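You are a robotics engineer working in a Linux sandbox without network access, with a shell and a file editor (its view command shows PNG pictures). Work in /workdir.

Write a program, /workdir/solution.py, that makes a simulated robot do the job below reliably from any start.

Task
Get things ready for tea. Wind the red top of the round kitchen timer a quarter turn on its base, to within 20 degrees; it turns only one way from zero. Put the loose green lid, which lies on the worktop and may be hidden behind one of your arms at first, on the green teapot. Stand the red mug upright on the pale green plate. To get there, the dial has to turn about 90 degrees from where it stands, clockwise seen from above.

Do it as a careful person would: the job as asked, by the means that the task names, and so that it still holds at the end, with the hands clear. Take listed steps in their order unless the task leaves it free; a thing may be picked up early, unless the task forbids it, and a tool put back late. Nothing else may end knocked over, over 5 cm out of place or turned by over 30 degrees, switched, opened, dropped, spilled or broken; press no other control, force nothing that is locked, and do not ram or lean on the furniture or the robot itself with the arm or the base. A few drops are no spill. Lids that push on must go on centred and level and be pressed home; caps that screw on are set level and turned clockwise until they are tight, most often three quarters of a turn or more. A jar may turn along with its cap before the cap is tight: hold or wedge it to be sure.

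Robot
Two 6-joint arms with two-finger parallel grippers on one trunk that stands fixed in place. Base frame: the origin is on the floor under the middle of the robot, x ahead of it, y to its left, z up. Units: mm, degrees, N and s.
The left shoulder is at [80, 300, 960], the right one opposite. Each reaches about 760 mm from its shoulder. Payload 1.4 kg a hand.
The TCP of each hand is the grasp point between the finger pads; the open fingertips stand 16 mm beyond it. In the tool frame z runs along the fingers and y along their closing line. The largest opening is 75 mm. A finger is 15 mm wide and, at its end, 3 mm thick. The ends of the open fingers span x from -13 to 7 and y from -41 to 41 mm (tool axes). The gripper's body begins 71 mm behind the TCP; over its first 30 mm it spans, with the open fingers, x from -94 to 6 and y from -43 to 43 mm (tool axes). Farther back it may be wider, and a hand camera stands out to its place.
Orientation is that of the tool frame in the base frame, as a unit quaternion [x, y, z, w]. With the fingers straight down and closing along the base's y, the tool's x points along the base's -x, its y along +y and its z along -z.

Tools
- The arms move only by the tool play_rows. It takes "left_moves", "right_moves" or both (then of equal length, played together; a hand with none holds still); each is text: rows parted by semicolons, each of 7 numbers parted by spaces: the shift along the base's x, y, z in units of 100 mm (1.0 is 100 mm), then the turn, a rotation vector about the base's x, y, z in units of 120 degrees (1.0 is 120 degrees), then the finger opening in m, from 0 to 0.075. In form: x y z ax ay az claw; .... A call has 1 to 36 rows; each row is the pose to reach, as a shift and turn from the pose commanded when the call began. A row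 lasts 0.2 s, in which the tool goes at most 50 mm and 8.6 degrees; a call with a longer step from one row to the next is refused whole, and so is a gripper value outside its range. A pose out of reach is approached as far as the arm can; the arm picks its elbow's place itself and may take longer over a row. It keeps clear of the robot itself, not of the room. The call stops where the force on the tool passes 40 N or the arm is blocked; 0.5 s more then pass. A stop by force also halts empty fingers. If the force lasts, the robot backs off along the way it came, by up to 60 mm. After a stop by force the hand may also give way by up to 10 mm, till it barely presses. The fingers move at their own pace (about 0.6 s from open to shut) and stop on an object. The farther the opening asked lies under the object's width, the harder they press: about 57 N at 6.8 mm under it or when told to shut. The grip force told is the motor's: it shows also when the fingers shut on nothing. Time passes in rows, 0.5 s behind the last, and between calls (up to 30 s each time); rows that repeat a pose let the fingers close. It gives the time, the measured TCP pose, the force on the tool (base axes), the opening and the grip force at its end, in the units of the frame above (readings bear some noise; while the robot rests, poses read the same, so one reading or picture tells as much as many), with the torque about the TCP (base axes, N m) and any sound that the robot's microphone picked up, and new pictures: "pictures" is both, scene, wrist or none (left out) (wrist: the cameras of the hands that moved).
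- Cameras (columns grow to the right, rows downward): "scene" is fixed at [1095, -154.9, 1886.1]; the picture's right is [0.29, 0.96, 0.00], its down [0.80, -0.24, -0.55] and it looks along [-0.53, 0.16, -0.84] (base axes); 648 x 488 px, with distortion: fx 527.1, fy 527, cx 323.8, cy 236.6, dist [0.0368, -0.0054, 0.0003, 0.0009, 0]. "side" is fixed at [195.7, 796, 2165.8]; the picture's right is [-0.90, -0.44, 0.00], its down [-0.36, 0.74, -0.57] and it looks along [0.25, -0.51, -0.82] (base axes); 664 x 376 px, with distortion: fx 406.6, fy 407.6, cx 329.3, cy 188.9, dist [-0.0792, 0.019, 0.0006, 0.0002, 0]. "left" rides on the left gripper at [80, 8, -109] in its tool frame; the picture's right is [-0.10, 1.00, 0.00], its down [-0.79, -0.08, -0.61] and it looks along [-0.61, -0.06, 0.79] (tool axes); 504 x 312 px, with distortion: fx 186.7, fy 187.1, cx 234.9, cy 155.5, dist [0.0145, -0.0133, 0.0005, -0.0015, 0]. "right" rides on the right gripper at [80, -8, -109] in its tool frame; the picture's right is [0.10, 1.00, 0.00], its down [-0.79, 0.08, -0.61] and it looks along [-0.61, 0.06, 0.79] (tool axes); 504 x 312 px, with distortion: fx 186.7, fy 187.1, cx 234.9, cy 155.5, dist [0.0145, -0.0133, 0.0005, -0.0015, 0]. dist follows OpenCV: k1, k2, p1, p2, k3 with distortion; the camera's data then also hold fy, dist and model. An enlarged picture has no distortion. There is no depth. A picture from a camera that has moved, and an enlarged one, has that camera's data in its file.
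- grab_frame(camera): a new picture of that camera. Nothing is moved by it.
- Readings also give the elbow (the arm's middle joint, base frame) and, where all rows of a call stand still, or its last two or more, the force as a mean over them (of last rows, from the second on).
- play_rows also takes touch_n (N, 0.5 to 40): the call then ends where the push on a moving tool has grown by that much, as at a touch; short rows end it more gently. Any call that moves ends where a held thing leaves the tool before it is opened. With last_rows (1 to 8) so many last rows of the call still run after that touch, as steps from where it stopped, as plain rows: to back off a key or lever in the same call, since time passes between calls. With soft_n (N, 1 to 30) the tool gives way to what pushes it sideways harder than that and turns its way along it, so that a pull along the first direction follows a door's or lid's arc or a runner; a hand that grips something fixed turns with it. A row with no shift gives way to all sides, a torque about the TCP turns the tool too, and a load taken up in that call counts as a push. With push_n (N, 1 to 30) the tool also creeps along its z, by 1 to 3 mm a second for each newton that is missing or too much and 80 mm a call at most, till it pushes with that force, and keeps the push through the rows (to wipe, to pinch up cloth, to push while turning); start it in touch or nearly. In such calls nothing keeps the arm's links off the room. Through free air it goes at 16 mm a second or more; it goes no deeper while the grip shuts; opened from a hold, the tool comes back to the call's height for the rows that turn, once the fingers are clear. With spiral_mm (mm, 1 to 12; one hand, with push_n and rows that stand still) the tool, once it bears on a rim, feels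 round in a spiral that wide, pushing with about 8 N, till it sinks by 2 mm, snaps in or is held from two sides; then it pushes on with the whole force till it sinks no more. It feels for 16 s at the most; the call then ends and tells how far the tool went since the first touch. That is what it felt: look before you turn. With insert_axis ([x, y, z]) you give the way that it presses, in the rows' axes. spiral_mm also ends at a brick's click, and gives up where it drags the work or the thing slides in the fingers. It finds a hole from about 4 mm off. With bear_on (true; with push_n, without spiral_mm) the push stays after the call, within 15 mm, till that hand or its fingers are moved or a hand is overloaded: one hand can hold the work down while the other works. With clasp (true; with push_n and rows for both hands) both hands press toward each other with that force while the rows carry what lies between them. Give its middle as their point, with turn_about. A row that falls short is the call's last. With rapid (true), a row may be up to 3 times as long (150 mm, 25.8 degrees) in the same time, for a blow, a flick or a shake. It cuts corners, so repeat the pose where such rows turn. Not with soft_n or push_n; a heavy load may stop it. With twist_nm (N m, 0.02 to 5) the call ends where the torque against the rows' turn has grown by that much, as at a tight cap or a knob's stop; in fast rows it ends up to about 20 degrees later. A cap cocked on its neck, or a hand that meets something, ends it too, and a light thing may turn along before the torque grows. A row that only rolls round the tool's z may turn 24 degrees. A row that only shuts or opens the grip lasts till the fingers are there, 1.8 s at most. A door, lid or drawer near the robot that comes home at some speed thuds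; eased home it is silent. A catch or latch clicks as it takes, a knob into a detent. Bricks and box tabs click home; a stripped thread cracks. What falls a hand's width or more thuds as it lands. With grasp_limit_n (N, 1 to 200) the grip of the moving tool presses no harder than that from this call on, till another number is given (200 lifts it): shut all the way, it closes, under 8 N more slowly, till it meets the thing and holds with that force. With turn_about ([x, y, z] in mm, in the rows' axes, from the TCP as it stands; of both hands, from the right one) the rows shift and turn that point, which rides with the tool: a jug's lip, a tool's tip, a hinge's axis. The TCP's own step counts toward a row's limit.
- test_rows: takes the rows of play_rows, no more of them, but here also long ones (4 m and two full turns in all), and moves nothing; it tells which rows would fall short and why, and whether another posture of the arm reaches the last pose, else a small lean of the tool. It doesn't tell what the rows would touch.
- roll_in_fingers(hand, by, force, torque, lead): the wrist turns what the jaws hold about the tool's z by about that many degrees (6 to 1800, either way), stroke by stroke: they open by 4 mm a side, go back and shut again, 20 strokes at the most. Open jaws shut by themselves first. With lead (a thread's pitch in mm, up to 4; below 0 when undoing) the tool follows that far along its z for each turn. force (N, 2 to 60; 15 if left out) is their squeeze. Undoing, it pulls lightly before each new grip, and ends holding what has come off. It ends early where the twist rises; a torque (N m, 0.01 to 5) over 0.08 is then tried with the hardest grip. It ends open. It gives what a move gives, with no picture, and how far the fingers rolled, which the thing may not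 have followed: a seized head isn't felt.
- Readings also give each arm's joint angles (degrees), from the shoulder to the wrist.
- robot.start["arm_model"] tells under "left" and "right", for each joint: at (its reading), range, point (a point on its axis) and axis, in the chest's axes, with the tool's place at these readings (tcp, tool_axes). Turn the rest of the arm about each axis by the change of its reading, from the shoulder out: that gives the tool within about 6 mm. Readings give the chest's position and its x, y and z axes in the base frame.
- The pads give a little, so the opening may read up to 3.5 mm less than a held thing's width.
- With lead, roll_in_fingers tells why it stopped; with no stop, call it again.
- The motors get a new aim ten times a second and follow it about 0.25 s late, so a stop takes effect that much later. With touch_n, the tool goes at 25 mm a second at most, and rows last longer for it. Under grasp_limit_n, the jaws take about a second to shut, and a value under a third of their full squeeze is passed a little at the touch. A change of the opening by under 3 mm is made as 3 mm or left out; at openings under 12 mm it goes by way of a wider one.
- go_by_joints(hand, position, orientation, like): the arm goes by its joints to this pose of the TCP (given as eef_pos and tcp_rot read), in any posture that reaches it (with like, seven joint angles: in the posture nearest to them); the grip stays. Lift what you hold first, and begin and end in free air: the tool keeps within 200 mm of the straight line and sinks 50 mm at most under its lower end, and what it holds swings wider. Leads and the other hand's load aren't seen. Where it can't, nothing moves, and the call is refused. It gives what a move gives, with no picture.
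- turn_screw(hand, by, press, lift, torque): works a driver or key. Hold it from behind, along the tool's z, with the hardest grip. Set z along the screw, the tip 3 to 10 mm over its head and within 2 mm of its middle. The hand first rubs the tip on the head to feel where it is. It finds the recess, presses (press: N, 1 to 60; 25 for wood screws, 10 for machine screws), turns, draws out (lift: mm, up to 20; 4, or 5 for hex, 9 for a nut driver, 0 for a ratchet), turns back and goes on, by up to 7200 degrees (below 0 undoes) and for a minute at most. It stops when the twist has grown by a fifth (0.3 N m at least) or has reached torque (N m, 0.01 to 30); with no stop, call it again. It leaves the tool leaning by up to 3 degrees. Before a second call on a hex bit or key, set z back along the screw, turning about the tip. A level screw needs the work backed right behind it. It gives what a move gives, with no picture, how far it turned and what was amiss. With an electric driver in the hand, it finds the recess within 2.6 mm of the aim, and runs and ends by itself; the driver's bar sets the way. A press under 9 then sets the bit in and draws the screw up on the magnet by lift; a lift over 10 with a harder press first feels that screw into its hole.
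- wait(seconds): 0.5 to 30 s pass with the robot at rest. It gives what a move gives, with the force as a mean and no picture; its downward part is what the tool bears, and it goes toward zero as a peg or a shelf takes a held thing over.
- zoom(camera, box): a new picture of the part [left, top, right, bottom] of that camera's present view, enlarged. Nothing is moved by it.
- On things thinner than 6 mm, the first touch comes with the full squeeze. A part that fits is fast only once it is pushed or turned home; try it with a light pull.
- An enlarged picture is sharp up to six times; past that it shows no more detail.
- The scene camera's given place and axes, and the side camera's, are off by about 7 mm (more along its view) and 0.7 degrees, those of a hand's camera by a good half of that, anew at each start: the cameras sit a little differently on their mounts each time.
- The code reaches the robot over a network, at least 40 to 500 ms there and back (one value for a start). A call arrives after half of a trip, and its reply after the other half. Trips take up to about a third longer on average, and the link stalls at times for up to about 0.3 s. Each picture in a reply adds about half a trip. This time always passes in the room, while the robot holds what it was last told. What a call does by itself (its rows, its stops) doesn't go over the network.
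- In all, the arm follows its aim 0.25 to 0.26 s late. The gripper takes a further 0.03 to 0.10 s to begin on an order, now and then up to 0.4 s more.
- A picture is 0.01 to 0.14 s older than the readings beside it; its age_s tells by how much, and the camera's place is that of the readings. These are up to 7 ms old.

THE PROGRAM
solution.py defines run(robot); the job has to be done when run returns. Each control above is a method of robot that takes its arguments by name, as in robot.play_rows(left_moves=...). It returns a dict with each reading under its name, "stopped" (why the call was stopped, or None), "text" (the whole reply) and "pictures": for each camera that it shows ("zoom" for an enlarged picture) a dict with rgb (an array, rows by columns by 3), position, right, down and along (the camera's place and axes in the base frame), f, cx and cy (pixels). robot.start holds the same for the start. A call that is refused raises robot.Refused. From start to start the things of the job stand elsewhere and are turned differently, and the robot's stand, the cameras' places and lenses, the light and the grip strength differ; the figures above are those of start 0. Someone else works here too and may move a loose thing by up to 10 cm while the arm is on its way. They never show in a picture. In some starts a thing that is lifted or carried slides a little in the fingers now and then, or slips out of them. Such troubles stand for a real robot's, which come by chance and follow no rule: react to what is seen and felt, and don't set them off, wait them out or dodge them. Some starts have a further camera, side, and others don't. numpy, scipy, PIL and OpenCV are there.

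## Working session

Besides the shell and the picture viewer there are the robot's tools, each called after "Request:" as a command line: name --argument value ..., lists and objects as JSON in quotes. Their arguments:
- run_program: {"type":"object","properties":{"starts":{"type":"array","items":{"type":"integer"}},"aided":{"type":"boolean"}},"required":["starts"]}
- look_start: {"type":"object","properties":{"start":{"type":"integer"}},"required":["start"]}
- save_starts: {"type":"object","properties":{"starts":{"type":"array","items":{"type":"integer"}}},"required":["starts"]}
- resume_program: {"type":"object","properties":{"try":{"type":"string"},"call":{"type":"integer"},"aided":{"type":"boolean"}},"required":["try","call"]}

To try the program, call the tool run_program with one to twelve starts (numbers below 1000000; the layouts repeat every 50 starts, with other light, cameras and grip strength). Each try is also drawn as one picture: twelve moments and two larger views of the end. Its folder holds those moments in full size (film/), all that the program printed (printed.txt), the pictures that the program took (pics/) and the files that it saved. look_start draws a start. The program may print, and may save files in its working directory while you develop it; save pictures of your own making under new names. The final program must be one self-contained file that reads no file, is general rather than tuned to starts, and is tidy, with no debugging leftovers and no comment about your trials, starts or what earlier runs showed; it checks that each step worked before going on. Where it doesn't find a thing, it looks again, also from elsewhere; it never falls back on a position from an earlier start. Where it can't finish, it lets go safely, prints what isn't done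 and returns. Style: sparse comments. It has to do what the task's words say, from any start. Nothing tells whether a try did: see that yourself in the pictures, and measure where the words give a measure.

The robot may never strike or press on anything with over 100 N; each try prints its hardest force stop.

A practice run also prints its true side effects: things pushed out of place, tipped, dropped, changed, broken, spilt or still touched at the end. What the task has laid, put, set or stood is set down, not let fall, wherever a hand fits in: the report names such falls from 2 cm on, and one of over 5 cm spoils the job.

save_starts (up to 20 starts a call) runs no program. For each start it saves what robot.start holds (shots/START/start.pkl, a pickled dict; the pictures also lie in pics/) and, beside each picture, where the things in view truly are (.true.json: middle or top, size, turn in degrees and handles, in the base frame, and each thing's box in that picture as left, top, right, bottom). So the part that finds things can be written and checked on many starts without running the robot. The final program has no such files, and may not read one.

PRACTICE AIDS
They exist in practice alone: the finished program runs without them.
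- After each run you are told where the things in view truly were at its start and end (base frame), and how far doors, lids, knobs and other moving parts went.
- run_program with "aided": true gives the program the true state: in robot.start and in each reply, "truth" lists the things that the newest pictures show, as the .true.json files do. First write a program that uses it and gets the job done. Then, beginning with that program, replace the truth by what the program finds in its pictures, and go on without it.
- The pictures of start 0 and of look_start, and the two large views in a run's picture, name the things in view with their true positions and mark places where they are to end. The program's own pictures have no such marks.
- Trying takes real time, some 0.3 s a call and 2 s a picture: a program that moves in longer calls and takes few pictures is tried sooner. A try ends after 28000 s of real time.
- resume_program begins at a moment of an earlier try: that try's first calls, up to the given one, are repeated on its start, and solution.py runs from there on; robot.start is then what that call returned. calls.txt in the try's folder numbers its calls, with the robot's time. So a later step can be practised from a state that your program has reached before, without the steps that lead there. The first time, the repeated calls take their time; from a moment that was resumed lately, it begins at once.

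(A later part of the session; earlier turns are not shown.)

```bash
cd /workdir && cat src/d_arm.py
```

```text
JOINTS = [0, 1, 3, 4, 5, 6]
STIFFNESS = np.radians([80.0, 80.0, 80.0, 10.0, 10.0, 10.0])  # N m per degree
FRICTION_LAG = np.array([0.15, 0.7, 0.5, 0.45, 0.27, 0.2])
# A fading to and fro of the joints that hardly moves the tool and leaves them in the middle of their friction.
WIGGLE = np.outer([3.0, -2.6, 2.2, -1.9, 1.6, -1.3, 1.05, -0.8, 0.55, 0.0], [0.15, 0.7, -1.2, 0.55, 0.25, 0.25])
AS_READ = np.zeros(9)
OPEN = 75.0


def paced(rows, durations):
    """The rows after the first, drawn out so that each step lasts at least its duration, in rows."""
    clock = np.r_[0, np.cumsum(np.maximum(durations, 1.0))]
    at = np.linspace(0, clock[-1], int(np.ceil(clock[-1] - 0.1)) + 1)[1:]
    return np.stack([np.interp(at, clock, column) for column in rows.T], 1)


def hand_rot(yaw, pitch):
    """Fingers toward yaw, raised by pitch from straight down, closing on a level line."""
    yaw, pitch = np.broadcast_arrays(np.asarray(yaw, float), np.asarray(pitch, float))
    return turn(yaw[..., None] * UP) @ turn(pitch[..., None] * [0, -1, 0]) @ np.diag([-1.0, 1.0, -1.0])


def hand_points(opening, tips=True):
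    """Points on the fingers, the body and the camera, in the tool frame."""
    half = opening / 2
    tip = [(7, half + 3, 16), (-13, half + 3, 16), (6, half + 9, -8), (-35, half + 6, -8)]
    finger = [(6, half + 18, -32), (-58, half + 8, -32), (5, half + 27, -57), (-90, half + 10, -68)]
    body = [(x, y, z) for x in (8, -44, -94) for y in (15, 43) for z in (-72, -101)] + [(-8, 20, -140), (-44, 38, -140)]
    camera = [(x, 22, z) for x in (66, 96) for z in (-94, -128)] + [(30, 15, -105), (50, 15, -110)]
    points = np.array(tip * tips + finger + body + camera, float)
    return np.vstack([points, points * [1, -1, 1]])


class Arm:
    """One arm, moved by its joint angles.

    Its true pose is the read one with offsets (six joint angles and a shift), learnt from what
    its camera sees. Its aims lead the wanted angles by the friction's lag and the load's give.
    """

    def __init__(self, robot, side):
        self.robot, self.side = robot, side
        model, chest = robot.start["arm_model"][side], np.array(robot.start["chest position"])
        axes = np.array(robot.start["chest axes"]).T
        self.at, self.limits = np.array(model["at"])[JOINTS], np.array(model["range"])[JOINTS]
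        self.points = np.array(model["point"])[JOINTS] @ axes.T + chest
        self.axes = unit(np.array(model["axis"])[JOINTS] @ axes.T)
        self.tcp = axes @ model["tcp"] + chest
        self.tool = Rotation.from_matrix(axes @ np.array(model["tool_axes"]).T).as_matrix()
        self.offsets, self.doubt = np.zeros(9), np.diag(np.square([0.5, 1, 0.7, 1, 1, 2.4, 10, 10, 3]))
        self.opening, self.load = OPEN, 0.0
        self.read(robot.start)
        self.aim, self.last_look, self.camera = self.q, self.q, HandCamera(self)

    def read(self, reply):
        self.reading = (np.array(reply[self.side + "_eef_pos"], float),
                        Rotation.from_quat(reply[self.side + "_tcp_rot"]).as_matrix())
        self.width, self.clock = reply[self.side + "_gripper_width"], reply["clock"]
        self.q = self.solve(*self.reading, np.array(reply[self.side + "_joint angles"])[JOINTS], AS_READ)[0][0]

    def forward(self, q, offsets=None):
        """Tool positions, orientations and Jacobians (joint by motion) for rows of joint angles."""
        offsets = self.offsets if offsets is None else offsets
        q = np.atleast_2d(q) + offsets[:6]
        rot, shift, points, axes = np.tile(UPRIGHT, (len(q), 1, 1)), offsets[6:], [], []
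        for j in range(6):
            points.append(rot @ self.points[j] + shift)
            axes.append(rot @ self.axes[j])
            rot = rot @ turn(np.outer(q[:, j] - self.at[j], self.axes[j]))
            shift = points[-1] - rot @ self.points[j]
        pos, points, axes = rot @ self.tcp + shift, np.stack(points, 1), np.stack(axes, 1)
        return pos, rot @ self.tool, np.concatenate([np.cross(axes, pos[:, None] - points), axes], 2)

    def pose(self):
        pos, rot, _ = self.forward(self.q)
        return pos[0], rot[0]

    def solve(self, pos, rot, seed=None, offsets=None):
        """Joint angles for rows of poses, and how far each stays from the joints' limits."""
        pos, rot = np.reshape(pos, (-1, 3)), np.reshape(rot, (-1, 3, 3))
        q = np.tile([0.0, 30.0, 90.0, 20.0, 90.0, 0.0] if seed is None else seed, (max(len(pos), len(rot)), 1))
        if seed is None:
            q[:, 0] = bearing(self.tcp - self.points[0]) + self.at[0] - bearing(pos - self.points[0])
        weights = np.array([1, 1, 1, 200, 200, 200.0])
        for _ in range(20):
            p, r, jac = self.forward(q, offsets)
            error = np.hstack([pos - p, np.radians(turn_of(rot @ r.swapaxes(1, 2)))]) * weights
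            if np.abs(error).max() < 0.02:
                break
            jac = jac * weights
            step = np.degrees(np.linalg.solve(jac @ jac.swapaxes(1, 2) + 25 * np.eye(6), jac @ error[..., None]))[..., 0]
            q = q + step * np.minimum(1.0, 25.0 / (np.abs(step).max(1, keepdims=True) + 1e-9))
        return q, np.where(np.abs(error).max(1) < 0.5, self.margin(q), -90.0)

    def margin(self, q):
        return np.minimum(q - self.limits[:, 0], self.limits[:, 1] - q).min(-1)

    def reach(self, pos, rot):
        """Joint angles for poses, and the degrees they leave to the limits and a stretched elbow."""
        q, margin = self.solve(pos, rot)
        return q, np.minimum(margin, 0.3 * (q[:, 2] - 12.0))

    def learn(self, seen, up, place):
        """Set the offsets so that a point seen comes to its place and the direction seen as up is up.

        Returns how far sideways the point lies off its place, where that is more than the arm can be wrong by.
        """
        moved = min(np.abs(self.q - self.last_look).max(), 40.0)
        self.last_look = self.q
        self.doubt += np.diag(np.square([0.1 + 0.006 * moved] * 6 + [1.5 + 0.12 * moved] * 2 + [1.5 + 0.04 * moved]))
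        (pos,), _, (jac,) = self.forward(self.q)
        effect = np.block([[np.radians(jac[:, :3] + np.cross(jac[:, 3:], seen - pos)).T, np.eye(3)],
                           [np.cross(jac[:, 3:], up).T[:2], np.zeros((2, 3))]])
        miss = np.r_[place - seen, -np.degrees(up[:2])]
        spread = effect @ self.doubt @ effect.T + np.diag(np.square([0.5, 0.5, 0.5, 1.0, 1.0]))
        if flat(miss) > 5 + 2.5 * np.sqrt(spread[:2, :2].trace() / 2):
            return (seen - place) * [1, 1, 0]
        gain = self.doubt @ effect.T @ np.linalg.inv(spread)
        self.offsets = self.offsets + gain @ miss
        self.doubt -= gain @ effect @ self.doubt
        return None

    def give(self, q, down, twist=0.0):
        """How far the joints' aims must lead for the tool to press down (N) and twist (N m)."""
        jac = self.forward(q)[2]
        return (-np.reshape(down, (-1, 1)) * jac[..., 2] / 1000 + np.reshape(twist, (-1, 1)) * jac[..., 5]) / STIFFNESS

    def line(self, pos, rot, step=25.0):
        """Joint rows for a straight move that sets out and arrives gently."""
        p, r = self.pose()
        swing = turn_of(rot @ r.T)
        share = ease(max(np.linalg.norm(pos - p) / step, np.linalg.norm(swing) / 6.0))
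        q, margin = self.solve(p + share * (pos - p), turn(share * swing) @ r, self.q)
        if margin.min() < 0:
            raise Outdated("a pose is out of reach")
        return q

    def sweep(self, start, end, step=42.0):
        """Joint rows for a move by the joints."""
        p, r, _ = self.forward(start + np.linspace(0, 1, 9)[:, None] * (end - start))
        shift = np.linalg.norm(np.diff(p, axis=0), axis=1).max()
        swing = np.linalg.norm(turn_of(r[1:] @ r[:-1].swapaxes(1, 2)), axis=1).max()
        return start + ease(8 * max(shift, 6.0 * swing) / step) * (end - start)

    def go(self, pos, rot, step=25.0):
        self.play(self.line(pos, rot, step))

    def settle(self, pos, rot, step=25.0):
        """Come to rest right at a pose in free air. A sag that is left is taken as load."""
        for _ in range(3):
            self.play(self.line(pos, rot, step), wiggle=True)
            miss = pos - self.pose()[0]
            if np.linalg.norm(miss) < 2.2:
                return
            if miss[2] < -10 and not self.load:
                raise Trouble(f"the {self.side} hand has come down on something")
            lift = np.radians(self.give(self.q, -1.0)[0]) @ self.forward(self.q)[2][0, :, 2]
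            self.load += 0.7 * miss[2] / lift if self.load else 0.0

    def rise(self, height, step=15.0):
        """Straight up, and toward the shoulder only as far as the reach demands."""
        pos, rot = self.pose()
        goals = pos + height * UP - np.outer(np.arange(0, 60, 4), heading(bearing(pos - self.points[0])))
        self.go(goals[np.argmax(self.reach(goals, rot)[1] > 0)], rot, step)

    def wait(self):
        self.read(self.robot.wait(seconds=0.5))

    def grip(self, opening, **options):
        self.opening = opening
        self.send(self.aim, **options)

    def play(self, path, lead=0.0, wiggle=False):
        """Follow rows of joint angles. A nearly straight elbow is moved slowly, or the hand strays from its reading."""
        path = np.vstack([self.q, path])
        stretch = 1 / np.sin(np.radians(np.maximum(path[:, 2], 15.0) / 2))
        durations = np.abs(np.diff(stretch)) / 0.09
        lead, path = paced(np.vstack([np.zeros(6), lead + 0 * path[1:]]), durations), paced(path, durations)
        aims = path + FRICTION_LAG * np.clip(np.diff(np.vstack([self.q, path]), axis=0) / 0.1, -1, 1) + lead
        aims = np.vstack([aims, path[-1] + WIGGLE]) if wiggle else aims
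        self.send(aims + self.give(aims, -self.load))

    def send(self, aims, **options):
        aims = np.clip(np.vstack([self.aim, aims]), self.limits[:, 0] + 0.5, self.limits[:, 1] - 0.5)
        p, r, _ = self.forward(aims, AS_READ)
        parts = np.ceil(np.maximum(np.linalg.norm(np.diff(p, axis=0), axis=1) / 48.0,
                                   np.linalg.norm(turn_of(r[1:] @ r[:-1].swapaxes(1, 2)), axis=1) / 8.2) + 1e-9)
        aims = np.vstack([np.linspace(a, b, int(n) + 1)[1:] for a, b, n in zip(aims, aims[1:], parts)])
        for first in range(0, len(aims), 36):
            p, r, _ = self.forward(np.vstack([self.aim, aims[first:first + 36]]), AS_READ)
            rows = np.c_[(p[1:] - p[0]) / 100, turn_of(r[1:] @ r[0].T) / 120, np.full(len(p) - 1, self.opening / 1000)]
            text = ";".join(" ".join(f"{v:.6f}" for v in row) for row in rows)
            reply = self.robot.play_rows(**{self.side + "_moves": text}, **options)
            self.read(reply)
            self.aim = aims[first:first + 36][-1]
            if reply["stopped"] or any("out of reach" in key for key in reply):
                self.aim = self.q
                raise Trouble(f"the {self.side} arm stopped: {reply['stopped'] or 'out of reach'}")

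    def take_up(self, q):
        """Go to these joint angles by the robot's own means, after which the aim is known exactly."""
        (pos,), (rot,), _ = self.forward(q, AS_READ)
        self.read(self.robot.go_by_joints(hand=self.side, position=pos.tolist(), like=np.insert(q, 2, 0.0).tolist(),
                                          orientation=Rotation.from_matrix(rot).as_quat().tolist()))
        self.aim = q
```

```bash
cd /workdir && cat src/e_plan.py
```

```text
# Upright cylinders that enclose each thing: offset toward its handle, radius and top.
BULK = {
    "timer": [(0, 32, 62)],
    "lid": [(0, 43, 20), (0, 11, 40)],
    "pot": [(0, 70, 103), (0, 48, 119)] + [(s * x, r, z) for s in (1, -1) for x, r, z in
                                           ((80, 20, 102), (100, 16, 104), (119, 12, 121))],
    "mug": [(0, 39, 95), (50, 9, 88), (68, 9, 82)],
    "plate": [(0, 100, 20)],
}
Cargo = namedtuple("Cargo", "base seat play opening squeeze widths weight sides pitches best_pitch above lifted bulk")
CARGO = {
    "lid": Cargo(base="pot", seat=109.0, play=5.0, opening=44.0, squeeze=30, widths=(8, 23), weight=0.8, sides=(0,),
                 pitches=np.arange(36.0, 61, 2), best_pitch=44, above=32.0, lifted=LIFTED_LID, bulk=ring(43, 0, 12)),
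    "mug": Cargo(base="plate", seat=9.0, play=20.0, opening=44.0, squeeze=45, widths=(1.5, 14), weight=3.0, sides=(1, -1),
                 pitches=np.arange(24.0, 61, 3), best_pitch=28, above=42.0, lifted=SHAPES["mug"],
                 bulk=np.vstack([ring(39, 0, 12), ring(70, 20, 16)])),
}
LONGEST_STROKE = 55.0
OVER_SEAT = 25.0


class Thing:
    """Where a thing is, and where the scene camera last saw it."""

    def __init__(self, pos):
        self.pos, self.seen, self.handle = pos, pos, np.zeros(72)

    @property
    def yaw(self):
        return 5.0 * np.argmax(self.handle + 0.5 * (np.roll(self.handle, 1) + np.roll(self.handle, -1)))

    @property
    def on_worktop(self):
        return self.pos[2] == WORKTOP


def obstacles(things, without=None):
    rows = [(0.0, 0.0, 0.0, 0.0)]
    for name, thing in things.items():
        for offset, radius, top in BULK[name] if name != without else ():
            rows.append((*(thing.pos + offset * heading(thing.yaw))[:2], radius, thing.pos[2] + top))
    return np.array(rows)


def placed(pos, rot, points):
    return points @ np.reshape(rot, (-1, 3, 3)).swapaxes(1, 2) + np.reshape(pos, (-1, 1, 3))


def clearance(pos, rot, points, cylinders):
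    """The least gap from points that ride with the tool to the cylinders and the worktop, for rows of poses."""
    at = placed(pos, rot, points)
    aside = np.linalg.norm(at[:, :, None, :2] - cylinders[:, :2], axis=-1) - cylinders[:, 2]
    above = at[:, :, None, 2] - cylinders[:, 3]
    gap = np.where((aside > 0) & (above > 0), np.hypot(aside, above), np.maximum(aside, above)).min((1, 2))
    return np.minimum(gap, at[..., 2].min(1) - WORKTOP)


def shortfall(value, wanted, least):
    """A cost that begins where value falls under wanted, and forbids less than least."""
    return np.where(value < least, np.inf, (np.maximum(wanted - value, 0.0) / (wanted - least)) ** 2)


def grid(*axes):
    return [axis.ravel() for axis in np.meshgrid(*axes, indexing="ij")]


def yaws_at(arm, place, spread):
    return bearing(place - arm.points[0]) + np.arange(spread, -spread - 1, -5.0)


def grip_offset(name, yaw, pitch, side=0):
    """From a thing's foot to the TCP that holds the dial, the lid's knob, or the mug's rim on the given side."""
    sin, cos = np.sin(np.radians(pitch))[..., None], np.cos(np.radians(pitch))[..., None]
    if name == "timer":
        return (44.0 + 7.0 / sin) * UP
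    if name == "lid":
        return 36.2 * UP - hand_rot(yaw, pitch) @ [-0.5, 0.0, 5.0]
    depth = np.minimum((22.0 * cos - 7.0) / sin, 13.0)
    ahead = ((depth * sin + 7.0) / cos - 13.5) / 2
    return 35.3 * heading(yaw + 90.0 * side) + (95.0 - depth) * UP + ahead * heading(yaw)


def pose_cost(arm, pos, rot, above, points, cylinders):
    margin = np.minimum(arm.reach(pos, rot)[1], arm.reach(pos + above * UP, rot)[1] + 1)
    return 1.5 * shortfall(margin, 8, 1.0) + 3 * shortfall(clearance(pos, rot, points, cylinders), 24, 6)


def plan_stroke(arms, things, wanted):
    """Arm, pitch, first yaw and size of the best clockwise stroke on the dial."""
    place, best, pitches = things["timer"].pos, (np.inf, None), np.arange(34.0, 61, 3)
    for arm in arms:
        yaws = yaws_at(arm, place, 90)
        pitch, yaw = grid(pitches, yaws)
        pos, rot = place + grip_offset("timer", yaw, pitch), hand_rot(yaw, pitch)
        q = arm.reach(pos, rot)[0]
        cost = pose_cost(arm, pos, rot, 36.0, hand_points(OPEN), obstacles(things, "timer"))
        cost += shortfall(arm.margin(q + arm.give(q, np.full(len(q), 10.0))), 6, 2) + ((pitch - 46) / 20) ** 2
        for strokes in range(int(np.ceil(wanted / LONGEST_STROKE)), 8):
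            windows = sliding_window_view(cost.reshape(len(pitches), -1), int(np.ceil(wanted / strokes / 5)) + 1, axis=1)
            total = windows.max(2) + 0.3 * windows.mean(2) + 0.5 * strokes
            i, j = np.unravel_index(total.argmin(), total.shape)
            if total[i, j] < best[0]:
                best = (total[i, j], (arm, pitches[i], yaws[j], wanted / strokes))
    if best[1] is None:
        raise Trouble("no hand can get at the timer")
    return best[1]


def seat_of(name, things):
    return things[CARGO[name].base].pos + CARGO[name].seat * UP


def put_pose(seat, yaw, tip, grasp):
    """The tool's pose that brings a thing held at grasp (its foot and its up in the tool frame) onto its seat.

    The thing is level, or has its far side raised by tip where the arm reaches no farther.
    """
    foot, up = grasp
    across = unit(np.cross(up, [0.0, 0.0, 1.0]))
    rot = turn(np.multiply.outer(yaw, UP)) @ turn(np.multiply.outer(tip, [0, -1, 0])) @ [np.cross(across, up), across, up]
    return seat + 0.7 * np.multiply.outer(tip, UP) - rot @ foot, rot


def put_costs(arm, things, name, grasp, seat):
    """Yaws and tips for setting a held thing on a seat, and what each costs."""
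    yaw, tip = grid(yaws_at(arm, seat, 60), np.arange(0.0, 10, 3))
    cost = pose_cost(arm, *put_pose(seat, yaw, tip, grasp), OVER_SEAT, hand_points(CARGO[name].opening, False),
                     obstacles(things, name))
    return yaw, tip, cost + (wrap(yaw - bearing(seat - arm.points[0])) / 70) ** 2 + tip / 4


def plan_take(arms, things, name):
    """Arm, pitch, yaw and side of the best grasp from which the thing can be set on its seat."""
    thing, cargo, best = things[name], CARGO[name], (np.inf, None)
    for arm, side in itertools.product(arms, cargo.sides):
        pitch, yaw = grid(cargo.pitches, yaws_at(arm, thing.pos, 75))
        offset, rot = grip_offset(name, yaw, pitch, side), hand_rot(yaw, pitch)
        cost = pose_cost(arm, thing.pos + offset, rot, cargo.above, hand_points(cargo.opening, name == "mug"),
                         obstacles(things, name))
        cost += (wrap(yaw - bearing(thing.pos - arm.points[0])) / 70) ** 2 + ((pitch - cargo.best_pitch) / 14) ** 2
        if name == "mug":
            cost += 2 * shortfall(np.abs(wrap(yaw + 90 * side - thing.yaw)), 100, 50)
        cheapest = [np.where(pitch == p, cost, np.inf).argmin() for p in cargo.pitches]
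        for k in sorted(cheapest, key=cost.__getitem__):
            if cost[k] < best[0]:
                grasp = -offset[k] @ rot[k], rot[k][2]
                total = cost[k] + put_costs(arm, things, name, grasp, seat_of(name, things))[2].min()
                if total < best[0]:
                    best = (total, (arm, pitch[k], yaw[k], side))
    if best[1] is None:
        raise Trouble(f"no hand can take the {name} to its place")
    return best[1]


def plan_put(arm, things, name, grasp, seat):
    yaw, tip, cost = put_costs(arm, things, name, grasp, seat)
    if np.isinf(cost.min()):
        raise Trouble(f"the {name} can't be set on its place as it is held")
    return yaw[cost.argmin()], tip[cost.argmin()]


def plan_vantage(arm, things, name, pos, rot):
    """Joint angles of a roomy pose that shows a thing, with a free line from there to the given pose."""
    yaw, points, cylinders = bearing(rot[:, 2]), hand_points(arm.opening), obstacles(things)
    up, back, dip = grid(np.arange(0.0, 131, 10), np.arange(0.0, 136, 15), [0, 8, 16])
    ways = [(pos + share * (np.outer(up, UP) - np.outer(back, heading(yaw))),
             turn(np.outer(share * dip, heading(yaw + 90))) @ rot) for share in (1.0, 0.75, 0.5, 0.25, 0.0)]
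    gaps = [clearance(p, r, points, cylinders) for p, r in ways]
    q, margin = arm.reach(*ways[0])
    eye, axes = arm.camera.lens()
    seen = ((things[name].pos + SHAPES[name].points[::6] - ways[0][0][:, None]) @ ways[0][1] - eye) @ axes.T
    hidden = ramp(np.abs(seen[..., 1]) / np.maximum(seen[..., 2], 1.0), 0.62, 0.9).mean(1)
    cost = 2 * shortfall(margin, 9, 0.5) + 3 * shortfall(gaps[0], 42, 15) + 4 * hidden
    cost += 2 * shortfall(np.min(gaps, 0) - np.minimum(gaps[-1], 20.0), 0, -6)
    cost += (up / 130) ** 2 + (back / 130) ** 2 + (dip / 25) ** 2
    if np.isinf(cost.min()):
        raise Trouble(f"there is no room to look at the {name}")
    return q[cost.argmin()]


def plan_route(arm, goal, points, cylinders, room, step):
    """Joint rows to the goal by the lowest way that keeps so much room."""
    def raised(q, level):
        steps = np.minimum(q + np.outer(np.arange(35.0), [0, -1, 0, 1, 0, 0]), np.maximum(q, arm.limits[:, 1] - 4))
        high = placed(*arm.forward(steps)[:2], points)[..., 2].min(1) >= level
        return steps[high.argmax() if high.any() else -1]

    for level in np.arange(WORKTOP + 20, WORKTOP + 230, 10):
        way = [arm.q, raised(arm.q, level), raised(goal, level), goal]
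        if clearance(*arm.forward(np.linspace(way[1], way[2], 25))[:2], points, cylinders).min() >= room:
            break
    return np.vstack([arm.sweep(a, b, step) for a, b in zip(way, way[1:]) if np.abs(a - b).max() > 0.01] + [goal])
```

```bash
cd /workdir && cat src/f_job.py
```

```text
RUN_DOWN = 0.103  # degrees a second
WIND_TO, WOUND_ENOUGH, STILL_WOUND = 103.0, 92.0, 77.0
SEARCHED = (380.0, -640.0), (800.0, 680.0)


class Dial:
    """How far the timer is wound, by the numbers on its top and the red mark on its base."""

    def __init__(self):
        self.zero, self.wound, self.stroke, self.clock = np.zeros(360), 0.0, 0.0, None

    def now(self, clock):
        return max(self.wound - RUN_DOWN * (clock - self.clock), 0.0) if self.clock else 0.0

    def read(self, sights, clock):
        """Take in views with their fits. Since the last ones, the top may have turned by up to one stroke."""
        def widened(evidence):
            return gaussian_filter1d(maximum_filter1d(evidence, 5, mode="wrap"), 1.5, mode="wrap")

        numbers = sum(widened(np.maximum(read_dial(*sight), 0.0) ** 2) for sight in sights)
        mark = np.max([read_mark(*sight) for sight in sights], 0)
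        if not self.wound + self.stroke:
            self.zero += numbers + widened(0.5 * (mark > 0.25))
        else:
            turns = np.arange(int(self.now(clock) - self.wound) - 5, int(self.stroke) + 8)
            turned = max(turns, key=lambda t: (np.roll(self.zero, -t) + numbers).max())
            self.zero = np.roll(self.zero, -turned) + numbers
            slips = np.arange(-8, max(turned, 0) + 10)
            shown = mark[(self.zero.argmax() + int(self.wound) + turned - slips) % 360]
            self.wound = max(self.wound + turned - (slips[shown.argmax()] if shown.max() > 0.25 else 0), 0.0)
        self.stroke, self.clock = 0.0, clock


class Job:
    def __init__(self, robot):
        self.robot, self.scene, self.dial = robot, Camera(robot, "scene"), Dial()
        self.arms = [Arm(robot, side) for side in ("left", "right")]
        self.things, self.held, self.working = {}, None, None

    def clock(self):
        return max(arm.clock for arm in self.arms)

    # Finding and measuring

    def confirm(self, camera, name, place):
        """The thing, if an enlarged picture shows it standing near this place."""
        shape = SHAPES[name]
        view = camera.close_up(shape.points + place, 60 if len(shape.handle) else 30)
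        fit = locate(view, shape, place, UPRIGHT, (15, 0, 15), 0.01 if camera is self.scene else 4)
        if fit.support < shape.enough or fit.score < 0.3 or abs(fit.pos[2] - WORKTOP) > 60:
            return None
        ray = fit.pos + shape.middle - view.eye
        thing = Thing(np.r_[(fit.pos + ray * (WORKTOP - fit.pos[2]) / ray[2])[:2], WORKTOP])
        if len(shape.handle):
            thing.handle += read_handle(view, shape, fit)
        return thing

    def survey(self, camera):
        """Look for the things that are missing, and follow those that have moved. Tells whether any has."""
        view, moved = camera.whole(), False
        for name, shape in SHAPES.items():
            old = self.things.get(name)
            if self.held and self.held.name == name or old and (camera is not self.scene or not old.on_worktop):
                continue
            for place, score in likely_places(view, shape, *((old.seen[:2] - 125, old.seen[:2] + 125) if old else SEARCHED)):
                if old and (flat(place - old.seen) < 12 + shape.radius / 20 or score < 0.35):
                    break
                thing = self.confirm(camera, name, place)
                if thing and old and flat(thing.pos - old.seen) < 10:
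                    break
                if thing:
                    self.things[name], moved = thing, moved or bool(old)
                    break
        return moved

    def find(self, *names):
        """Make sure that these things are known: if need be the hands' cameras search the worktop."""
        for arm, yaw in itertools.product(self.arms[::1 if "mug" in names else -1], (0.0, 40.0, -40.0)):
            if all(name in self.things for name in names):
                return
            if self.held:
                break
            self.use(arm)
            self.travel(arm, arm.reach(arm.points[0] * [1, 1, 0] + 370 * heading(yaw) + 1110 * UP, hand_rot(yaw, 28))[0][0])
            self.survey(self.scene)
            self.survey(arm.camera)
        for name in names:
            if name not in self.things:
                raise Trouble(f"the {name} can't be found")

    def sight(self, arm, shape, pos, rot=UPRIGHT, window=(36, 27, 36), tilt=4.0):
        """An enlarged view of a thing from the hand, and its fit there or None."""
        view = arm.camera.close_up(shape.points @ rot.T + pos, min(window[0], 26) if window[0] < 60 else 200)
        if self.held and shape is not CARGO[self.held.name].lifted:
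            view.hide(placed(*self.held.pose(), CARGO[self.held.name].lifted.points)[0], 3.0)
        fit = locate(view, shape, pos, rot, window, tilt)
        return view, fit if fit.support >= shape.enough and fit.score > 0.25 else None

    def look(self, arm, name):
        """Measure a thing from the hand, and bring the arm's pose into line with it."""
        thing, shape = self.things[name], SHAPES[name]
        last, yaw = thing.pos, thing.yaw
        for _ in range(6):
            view, fit = self.sight(arm, shape, last)
            if fit is None:
                view, fit = self.sight(arm, shape, last, window=(120, 20, 120))
            if fit is None:
                del self.things[name]
                raise Trouble(f"the {name} isn't where it was")
            if np.linalg.norm(fit.pos - last) < 6 + shape.radius / 20:
                break
            last = fit.pos
            arm.wait()
        if name == "mug":
            thing.handle += read_handle(view, shape, fit)
        if name == "pot":
            below = fit.pos + fit.rot @ POT_MOUTH.middle - POT_MOUTH.middle
            mouth = fit_outline(view, POT_MOUTH, below, UPRIGHT, [8, 8, 8, 1.5, 1.5])
            shape, fit = (POT_MOUTH, mouth) if mouth.support > POT_MOUTH.enough else (shape, fit)
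        off = arm.learn(fit.pos + fit.rot @ shape.middle, fit.rot[:, 2], thing.pos + shape.middle)
        if off is not None:
            thing.pos = thing.pos + off
        if off is not None or abs(wrap(thing.yaw - yaw)) > 25:
            raise Outdated(f"the {name} keeps moving")
        return view, fit

    def check_hold(self):
        """Measure how the thing sits in the fingers."""
        held, cargo = self.held, CARGO[self.held.name]
        if not held.gripped():
            raise Trouble(f"the {held.name} has left the fingers")
        fit = self.sight(held.arm, cargo.lifted, *held.pose(), window=(9, 12, 12), tilt=8.0)[1]
        if fit:
            held.set(fit.pos, fit.rot)

    # Moving

    def bulk(self, arm):
        """Points on the hand and on what it holds."""
        points = hand_points(arm.opening)
        return np.vstack([points, CARGO[self.held.name].bulk @ self.held.rot.T + self.held.pos]) if self.held else points

    def travel(self, arm, goal):
        room, step = (24.0, 26.0) if self.held else (40.0, 42.0)
        arm.play(plan_route(arm, goal, self.bulk(arm), obstacles(self.things), room, step))

    def park(self, arm):
        self.travel(arm, arm.reach(np.array([300.0, arm.points[0][1], 1115.0]), hand_rot(0, 55))[0][0])

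    def use(self, arm):
        """Only one arm at a time is over the worktop."""
        if self.working not in (None, arm):
            self.park(self.working)
        self.working = arm

    def home_in(self, arm, name, pos, rot, above):
        """Bring the open fingers down around a thing, by way of a roomy pose. Returns the views of it on the way."""
        self.use(arm)
        self.travel(arm, plan_vantage(arm, self.things, name, pos + above * UP, rot))
        if self.survey(self.scene):
            raise Outdated("things keep moving")
        sights = [self.look(arm, name)]
        if arm.reach([pos, pos + above * UP], rot)[1].min() < 0.3:
            raise Outdated(f"the {name} is hard to reach")
        arm.go(pos + above * UP, rot)
        sights.append(self.look(arm, name))
        if flat(arm.pose()[0] - pos) > 3:
            arm.settle(pos + above * UP, rot)
            sights.append(self.look(arm, name))
        arm.settle(pos, rot, step=10.0)
        self.look(arm, name)
        if np.linalg.norm(arm.pose()[0] - pos) > 3:
            arm.settle(pos, rot)
        return sights

    def withdraw(self):
        """Take the working hand up from where it is, and let go unless it still carries something."""
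        arm = self.working
        if self.held and not self.held.gripped():
            self.held, arm.load = None, 0.0
        if not self.held and not arm.opening:
            arm.grip(OPEN if arm.width > 30 else 44.0)
        pos, rot = arm.pose()
        if clearance(pos, rot, self.bulk(arm), obstacles(self.things))[0] < 20:
            arm.rise(40.0)

    # The steps

    def wind_timer(self):
        for _ in range(10):
            wound = self.dial.now(self.clock())
            if wound >= WOUND_ENOUGH:
                return
            self.find("timer")
            arm, pitch, yaw, size = plan_stroke(self.arms, self.things, WIND_TO - wound)
            pos = self.things["timer"].pos + grip_offset("timer", yaw, pitch)
            if arm.opening != OPEN:
                arm.grip(OPEN)
            self.dial.read(self.home_in(arm, "timer", pos, hand_rot(yaw, pitch), 34.0) + self.dial_from_afar(), self.clock())
            size = min(size, WIND_TO - self.dial.wound)
            if size > 3:
                self.stroke(arm, yaw, pitch, size)
            arm.rise(36.0)
            self.dial.read([self.look(arm, "timer")] + self.dial_from_afar(), self.clock())
        raise Trouble("the dial doesn't follow the fingers")

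    def dial_from_afar(self):
        shape, place = SHAPES["timer"], self.things["timer"].seen
        view = self.scene.close_up(np.vstack([shape.points, ring(31, 0)]) + place, 14)
        fit = locate(view, shape, place, UPRIGHT, (15, 0, 15), 0.01)
        return [(view, fit)] if fit.support > 0.5 else []

    def stroke(self, arm, yaw, pitch, size):
        """Turn the dial clockwise, bearing down on it so that the base stays."""
        arm.grip(0.0, grasp_limit_n=20)
        if not 54 < arm.width < 66:
            raise Trouble("the fingers missed the dial")
        share = np.r_[np.zeros(6), ease(size / 2.5)[:, 0], np.ones(5)]
        press = np.r_[np.linspace(0, 1, 7)[1:], np.ones(len(share) - 10), np.linspace(1, 0, 5)[1:]]
        pos, rot = arm.pose()
        path, margin = arm.solve(pos, turn(np.outer(share, -size * UP)) @ rot, arm.q)
        if margin.min() < 0:
            raise Trouble("the stroke is out of reach")
        self.dial.stroke = size
        arm.play(path, arm.give(path, 10.0 * press, -0.05 * press))
        arm.grip(OPEN)

    def take(self, name):
        cargo, thing = CARGO[name], self.things[name]
        arm, pitch, yaw, side = plan_take(self.arms, self.things, name)
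        if arm.opening != cargo.opening:
            arm.grip(cargo.opening)
        self.home_in(arm, name, thing.pos + grip_offset(name, yaw, pitch, side), hand_rot(yaw, pitch), cargo.above)
        arm.grip(0.0, grasp_limit_n=cargo.squeeze)
        if not cargo.widths[0] < arm.width < cargo.widths[1]:
            raise Trouble(f"the fingers missed the {name}")
        self.held, arm.load = Held(name, arm, self.things.pop(name).pos), cargo.weight
        arm.rise(30.0, step=10.0)
        self.check_hold()

    def put(self, seat, base=None):
        """Set what is held on a seat, which may be that of another thing, let go and rise."""
        held, arm, cargo = self.held, self.held.arm, CARGO[self.held.name]

        def over(height):
            yaw, tip = plan_put(arm, self.things, held.name, held.grasp(), seat)
            return put_pose(seat + height * UP, yaw, tip, held.grasp())

        self.travel(arm, arm.reach(*over(OVER_SEAT + 3))[0][0])
        if self.survey(self.scene):
            raise Outdated("things keep moving")
        for k in range(6 if base else 0):
            self.check_hold()
            self.look(arm, base)
            if k and flat(held.pose()[0] - seat) < cargo.play / 4:
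                break
            arm.settle(*over(OVER_SEAT - 3), step=15.0)
        for depth in (10.0, 20.0):
            arm.go(*over(-depth), step=6.0)
            if held.pose()[0][2] < seat[2] + 4:
                break
        else:
            self.check_hold()
            if held.pose()[0][2] > seat[2] + 4 + 0.7 * tilt_of(held.pose()[1]):
                raise Trouble(f"the {held.name} doesn't come down on its place")
        arm.load = 0.0
        arm.go(*arm.pose())
        arm.grip(cargo.opening)
        self.things[held.name], self.held = Thing(seat), None
        arm.rise(cargo.above)

    def move_onto(self, name):
        cargo = CARGO[name]
        if not self.held:
            self.find(name, cargo.base)
            self.take(name)
        self.find(cargo.base)
        seat = seat_of(name, self.things)
        self.put(seat, cargo.base)
        fit = self.sight(self.working, SHAPES[name], seat, window=(24, 15, 24), tilt=6.0)[1]
        if not fit or flat(fit.pos - seat) > cargo.play + 2 or abs(fit.pos[2] - seat[2]) > 5 or tilt_of(fit.rot) > 6:
            raise Trouble(f"the {name} doesn't sit right on the {cargo.base}")

    def put_back(self):
        if self.held:
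            self.put(self.held.origin)

    def prepare(self):
        """Lift both hands clear of the worktop and out of the scene camera's way."""
        for arm in self.arms:
            pos, rot = arm.pose()
            arm.go(np.array([pos[0] - 30, pos[1], max(pos[2] + 10, WORKTOP + 100)]), turn(-15 * rot[:, 1]) @ rot)
            arm.take_up(arm.reach(np.array([300.0, arm.points[0][1], 1115.0]), hand_rot(0, 55))[0][0])
            arm.camera.calibrate()
        self.survey(self.scene)

    def attempt(self, step, *args):
        """Try a step till it is done. Returns None, or what is wrong."""
        wrong, failures = None, 0.0
        while failures < 4:
            try:
                if wrong:
                    self.recover(wrong)
                return step(*args)
            except (Trouble, self.robot.Refused) as trouble:
                wrong, failures = trouble, failures + (0.4 if isinstance(trouble, Outdated) else 1)
        return wrong

    def recover(self, trouble):
        if self.working:
            self.withdraw()
            if not isinstance(trouble, Outdated) and not self.held:
                self.park(self.working)
        if not isinstance(trouble, Outdated):
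            self.survey(self.scene)


class Held:
    """A thing in a hand's fingers, with its pose in the tool frame."""

    def __init__(self, name, arm, origin):
        self.name, self.arm, self.origin = name, arm, origin
        self.set(origin, UPRIGHT)

    def set(self, pos, rot):
        tool_pos, tool_rot = self.arm.pose()
        self.pos, self.rot = (pos - tool_pos) @ tool_rot, tool_rot.T @ rot

    def pose(self):
        tool_pos, tool_rot = self.arm.pose()
        return tool_pos + tool_rot @ self.pos, tool_rot @ self.rot

    def grasp(self):
        return self.pos, self.rot[:, 2]

    def gripped(self):
        low, high = CARGO[self.name].widths
        return low < self.arm.width < high


def run(robot):
    job = Job(robot)
    job.prepare()
    for words, *step in [("the timer is not wound", job.wind_timer), ("the lid is not on the teapot", job.move_onto, "lid"),
                         ("the mug is not on the plate", job.move_onto, "mug")]:
        wrong = job.attempt(*step)
        if wrong:
            print(f"Not done: {words}: {wrong}")
            job.attempt(job.put_back)
    job.attempt(job.use, None)
```

```bash
cd /workdir && cat dev_shim.py ed.py dbg.py sv.py t24.py
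```

```text
import pickle, time, traceback
np.set_printoptions(precision=1, suppress=True, linewidth=200)
OUT = open('trace.txt', 'w'); SIGHTS = []; MOVES = []
def say(*a): print(*a, file=OUT, flush=True)
class Logged:
    def __init__(s, robot):
        s.r = robot; s.start = robot.start; s.Refused = robot.Refused; s.n = 0; s.last = robot.start; s.pic = None
        s.T = {t['name']: t for t in robot.start.get('truth', [])}; s.fresh = set()
    def __getattr__(s, name):
        def call(**k):
            r = getattr(s.r, name)(**k); s.n += 1
            if 'clock' in r: s.last = r
            for p in r.get('pictures', {}).values(): s.pic = p
            for t in r.get('truth', []):
                o = s.T.get(t['name'])
                if o and t['name'] in NAMES.values() and np.linalg.norm(np.subtract(o['centre'], t['centre'])) > 1.5 and not (JOB[0].held and NAMES[JOB[0].held.name] == t['name']):
                    say('      TRUTH moved', t['name'], o['centre'], t['centre'], t.get('yaw'), t.get('tilt'))
                s.T[t['name']] = t
            extra = {a: b for a, b in r.items() if 'sound' in a or 'hear' in a or 'microphone' in a}
            if extra or r.get('stopped'): say('      !!', s.n, name, r.get('stopped'), extra)
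            return r
        return call
NAMES = {'timer': 'kitchen timer', 'lid': 'teapot lid', 'pot': 'teapot', 'mug': 'mug', 'plate': 'side plate'}
JOB = []; LAST = [0]
def truth(name):
    t = JOB[0].robot.T.get(NAMES[name])
    if not t: return np.full(3, np.nan)
    c = np.array(t['centre']) + {'pot': 3, 'mug': -19}.get(name, 0) * heading(t['yaw']); c[2] -= t['size'][2] / 2
    return c
def tr(name):
    t = JOB[0].robot.T.get(NAMES[name], {}); return f"{truth(name)} yaw {t.get('yaw')} tilt {t.get('tilt')}"
def hook(cls, name):
    def deco(f):
        old = getattr(cls, name) if not isinstance(cls, dict) else cls[name]
        new = lambda *a, **k: f(old, *a, **k)
        if isinstance(cls, dict): cls[name] = new
        else: setattr(cls, name, new)
    return deco
def stamp(): return '%3d %5.1f' % (JOB[0].robot.n, JOB[0].robot.last['clock'])
@hook(Job, '__init__')
def _(old, s, r): JOB.append(s); old(s, r)
@hook(Arm, 'play')
def _(old, s, path, lead=0.0, wiggle=False):
    q0, p0 = s.q, s.pose()[0]; old(s, path, lead, wiggle); p = s.forward(path[-1])[0][0]
    MOVES.append((s.side, q0, path, s.aim.copy(), s.q.copy(), s.load, wiggle))
    say(stamp(), '  play', s.side[0], len(path), 'by', p - p0, 'err', s.pose()[0] - p, 'q', s.q.round(), 'F', np.array(JOB[0].robot.last[s.side + '_force']), 'W' if wiggle else '', '%.1f' % s.load if s.load else '')
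@hook(Arm, 'grip')
def _(old, s, o, **k): old(s, o, **k); say(stamp(), '  grip', o, '->', s.width, JOB[0].robot.last[s.side + '_finger_force'])
@hook(HandCamera, 'calibrate')
def _(old, s): ok = old(s); say(stamp(), 'mount', s.name, ok, s.mount); return ok
@hook(globals(), 'locate')
def _(old, view, shape, pos, rot, window, tilt):
    fit = old(view, shape, pos, rot, window, tilt); J = JOB[0]; name = next((k for k, v in SHAPES.items() if v is shape), 'lifted' if shape is LIFTED_LID else 'fingers')
    SIGHTS.append(dict(n=J.robot.n, name=name, rgb=view.rgb.astype(np.uint8), eye=view.eye, axes=view.axes, f=view.f, centre=view.centre, dist=view.dist, clear=view.clear,
                       args=(pos, rot, window, tilt), fit=(fit.pos, fit.rot, fit.support, fit.score), T=dict(J.robot.T), held=J.held and J.held.name,
                       arm=J.working and (J.working.side, J.working.pose(), J.working.q, J.working.width)))
    say(stamp(), '  see', name, 'far' if tilt < .1 else 'wrist', 'off', fit.pos - pos, 'tilt', turn_of(fit.rot @ rot.T)[:2], 'sup %.2f score %.2f' % (fit.support, fit.score), 'WIDE' if window[0] > 60 else '')
    return fit
@hook(Job, 'confirm')
def _(old, s, camera, name, place):
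    t = old(s, camera, name, place)
    say(stamp(), 'confirm', camera.name, name, place, t and (t.pos - truth(name), t.yaw, round(t.handle.max(), 2)), '| true', tr(name)); return t
@hook(Job, 'check_hold')
def _(old, s):
    old(s); h = s.held; b = CARGO[h.name].base
    if b in s.things: say(stamp(), '  hold', h.pos, 'tilt %.1f' % tilt_of(h.pose()[1]), 'to seat', h.pose()[0] - seat_of(h.name, s.things), '| true', truth(h.name) - truth(b) - CARGO[h.name].seat * UP, s.robot.T.get(NAMES[h.name], {}).get('tilt'))
@hook(Job, 'look')
def _(old, s, arm, name):
    r = old(s, arm, name); h = s.held
    if h: say(stamp(), '  look: to seat', h.pose()[0] - seat_of(h.name, s.things), '| true', truth(h.name) - truth(name) - CARGO[h.name].seat * UP, s.robot.T.get(NAMES[h.name], {}).get('tilt'), 'sup %.2f' % r[1].support)
    return r
@hook(Dial, 'read')
def _(old, s, sights, clock):
    old(s, sights, clock); T = JOB[0].robot.T
    say(stamp(), 'DIAL', s.wound, 'zero', s.zero.argmax(), 'marks', np.array([read_mark(*x).max() for x in sights]), '| true', T.get('dial', {}).get('now'), 'base', T.get('kitchen timer', {}).get('yaw'))
for _n in ('plan_stroke', 'plan_take', 'plan_put'):
    @hook(globals(), _n)
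    def _(old, *a):
        r = old(*a); t = old.__name__, [getattr(v, 'side', None) or round(float(v), 1) for v in r]
        if LAST[0] != t: say(stamp(), *t); LAST[0] = t
        return r
@hook(Job, 'recover')
def _(old, s, t): say(stamp(), 'RECOVER', type(t).__name__, t); print('recover', t); old(s, t)
_run = run
def run(robot):
    r = Logged(robot)
    try: _run(r)
    except Exception: say(traceback.format_exc()); raise
    finally:
        say(stamp(), 'END', *[k + ' ' + tr(k) for k in NAMES], r.T.get('dial', {}).get('now'))
        pickle.dump(SIGHTS, open('sights.pkl', 'wb')); pickle.dump(MOVES, open('moves.pkl', 'wb'))
def sub(f,a,b,n=1):
    s=open(f).read(); assert s.count(a)>=1,(f,a)
    if n==1: assert s.count(a)==1,(f,a,s.count(a))
    open(f,'w').write(s.replace(a,b))
def between(f,a,b,new):
    s=open(f).read(); i=s.index(a); j=s.index(b,i+1) if b else len(s)
    open(f,'w').write(s[:i]+new+s[j:])
A,B,C,D,P,J=['/workdir/src/'+x for x in ('a_head.py','b_shapes.py','c_vision.py','d_arm.py','e_plan.py','f_job.py')]
import pickle,glob
exec(compile(''.join(open(f).read() for f in sorted(glob.glob('/workdir/src/[a-y]_*.py'))),'SRC','exec'))
from data import *
from mont import mont
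np.set_printoptions(precision=2,suppress=True,linewidth=200)
def draw(view,shape,fit,img=None,col=(0,255,255),z=1,normals=False):
    img=cv2.resize(view.rgb[:,:,::-1].astype(np.uint8),None,fx=z,fy=z) if img is None else img
    p,n=shape.outline(view,fit.pos,fit.rot)
    U=view.project(p@fit.rot.T+fit.pos)
    for u,nn in zip(U[view.holds(U)],n[view.holds(U)]):
        if normals: cv2.line(img,tuple((u*z).astype(int)),tuple((u*z+6*nn).astype(int)),(255,0,255))
        cv2.circle(img,tuple(np.round(((u+.5)*z-.5)*8).astype(int)),8,col,-1,cv2.LINE_AA,3)
    return img
class FakeRobot:
    def __init__(s,d): s.start=d
from dbg import *
import sys
def sights(run): return pickle.load(open(f'/workdir/runs/{run}/sights.pkl','rb'))
def sview(s):
    v=View(dict(rgb=s['rgb'],position=s['eye'],right=s['axes'][0],down=s['axes'][1],along=s['axes'][2],f=s['f'][0],fy=s['f'][1],cx=s['centre'][0],cy=s['centre'][1],dist=s['dist']));v.clear=s['clear'].copy();return v
def pic(s,fit=None,label=''):
    v=sview(s);sh=SHAPES.get(s['name']) or (LIFTED_LID if s['name']=='lifted' else Fingers());im=s['rgb'][:,:,::-1].copy()
    c,_=cv2.findContours(1-v.clear,cv2.RETR_LIST,cv2.CHAIN_APPROX_NONE);cv2.drawContours(im,c,-1,(255,128,0),1)
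    fit=fit or Fit(*s['fit'][:3]);im=draw(v,sh,fit,im)
    if s['arm'] and s['args'][3]>.1: im=im[::-1,::-1].copy()
    cv2.putText(im,'%s %d %s %.2f'%(label,s['n'],s['name'],fit.support),(4,16),0,.5,(0,255,255),1);return im
if __name__=='__main__':
    N=[int(a) for a in sys.argv[2:]];mont([pic(s) for s in sights(sys.argv[1]) if s['n'] in N],4,490)
from sv import *
np.set_printoptions(precision=1,suppress=True,linewidth=220,formatter={'float':lambda v:'%6.1f'%v})
NAMES = {'timer': 'kitchen timer', 'lid': 'teapot lid', 'pot': 'teapot', 'mug': 'mug', 'plate': 'side plate'}
def truth(T,name):
    t = T.get(NAMES[name])
    if not t: return np.full(3, np.nan)
    c = np.array(t['centre']) + {'pot': 3, 'mug': -19}.get(name, 0) * heading(t['yaw']); c[2] -= t['size'][2] / 2
    return c
def rows(run):
    st=int(run.split('start')[1]); d,_=load(st%50); arms={h:Arm(FakeRobot(d),h) for h in ('left','right')}; out=[]
    for s in sights(run):
        if not s['arm'] or s['args'][3]<.1 or s['name'] not in('timer','lid','mug','pot') or s['held']==s['name'] or s['fit'][2]<0.65 or s['args'][2][0]>60: continue
        side,(p,r),q,w=s['arm']; a=arms[side]; (rp,),(rr,),(jac,)=a.forward(q,AS_READ)
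        M=rr@r.T; mid=SHAPES[s['name']].middle
        fp=rp+M@(s['fit'][0]+s['fit'][1]@mid-p); up=M@s['fit'][1][:,2]
        tp=truth(s['T'],s['name'])+mid
        w_=np.degrees(np.cross(up,UP))   # rotation that takes read to true
        tcp=tp+turn(w_)@(rp-fp)
        out.append(dict(n=s['n'],name=s['name'],side=side,q=q,rp=rp,rr=rr,jac=jac,lever=fp-rp,w=w_,e=tcp-rp,sup=s['fit'][2],arm=a,run=run))
    return out
if __name__=='__main__':
  for run in sys.argv[1:]:
    print(run); last=None
    for o in rows(run):
        if last is not None and np.abs(o['q']-last).max()<4: continue
        last=o['q']
        print('%3d %5s %s'%(o['n'],o['name'],o['side'][0]),'q',np.round(o['q']).astype(int).tolist().__repr__().ljust(30),'w',o['w'][:2],'e',o['e'],'lever',o['lever'],'%.2f'%o['sup'])
```

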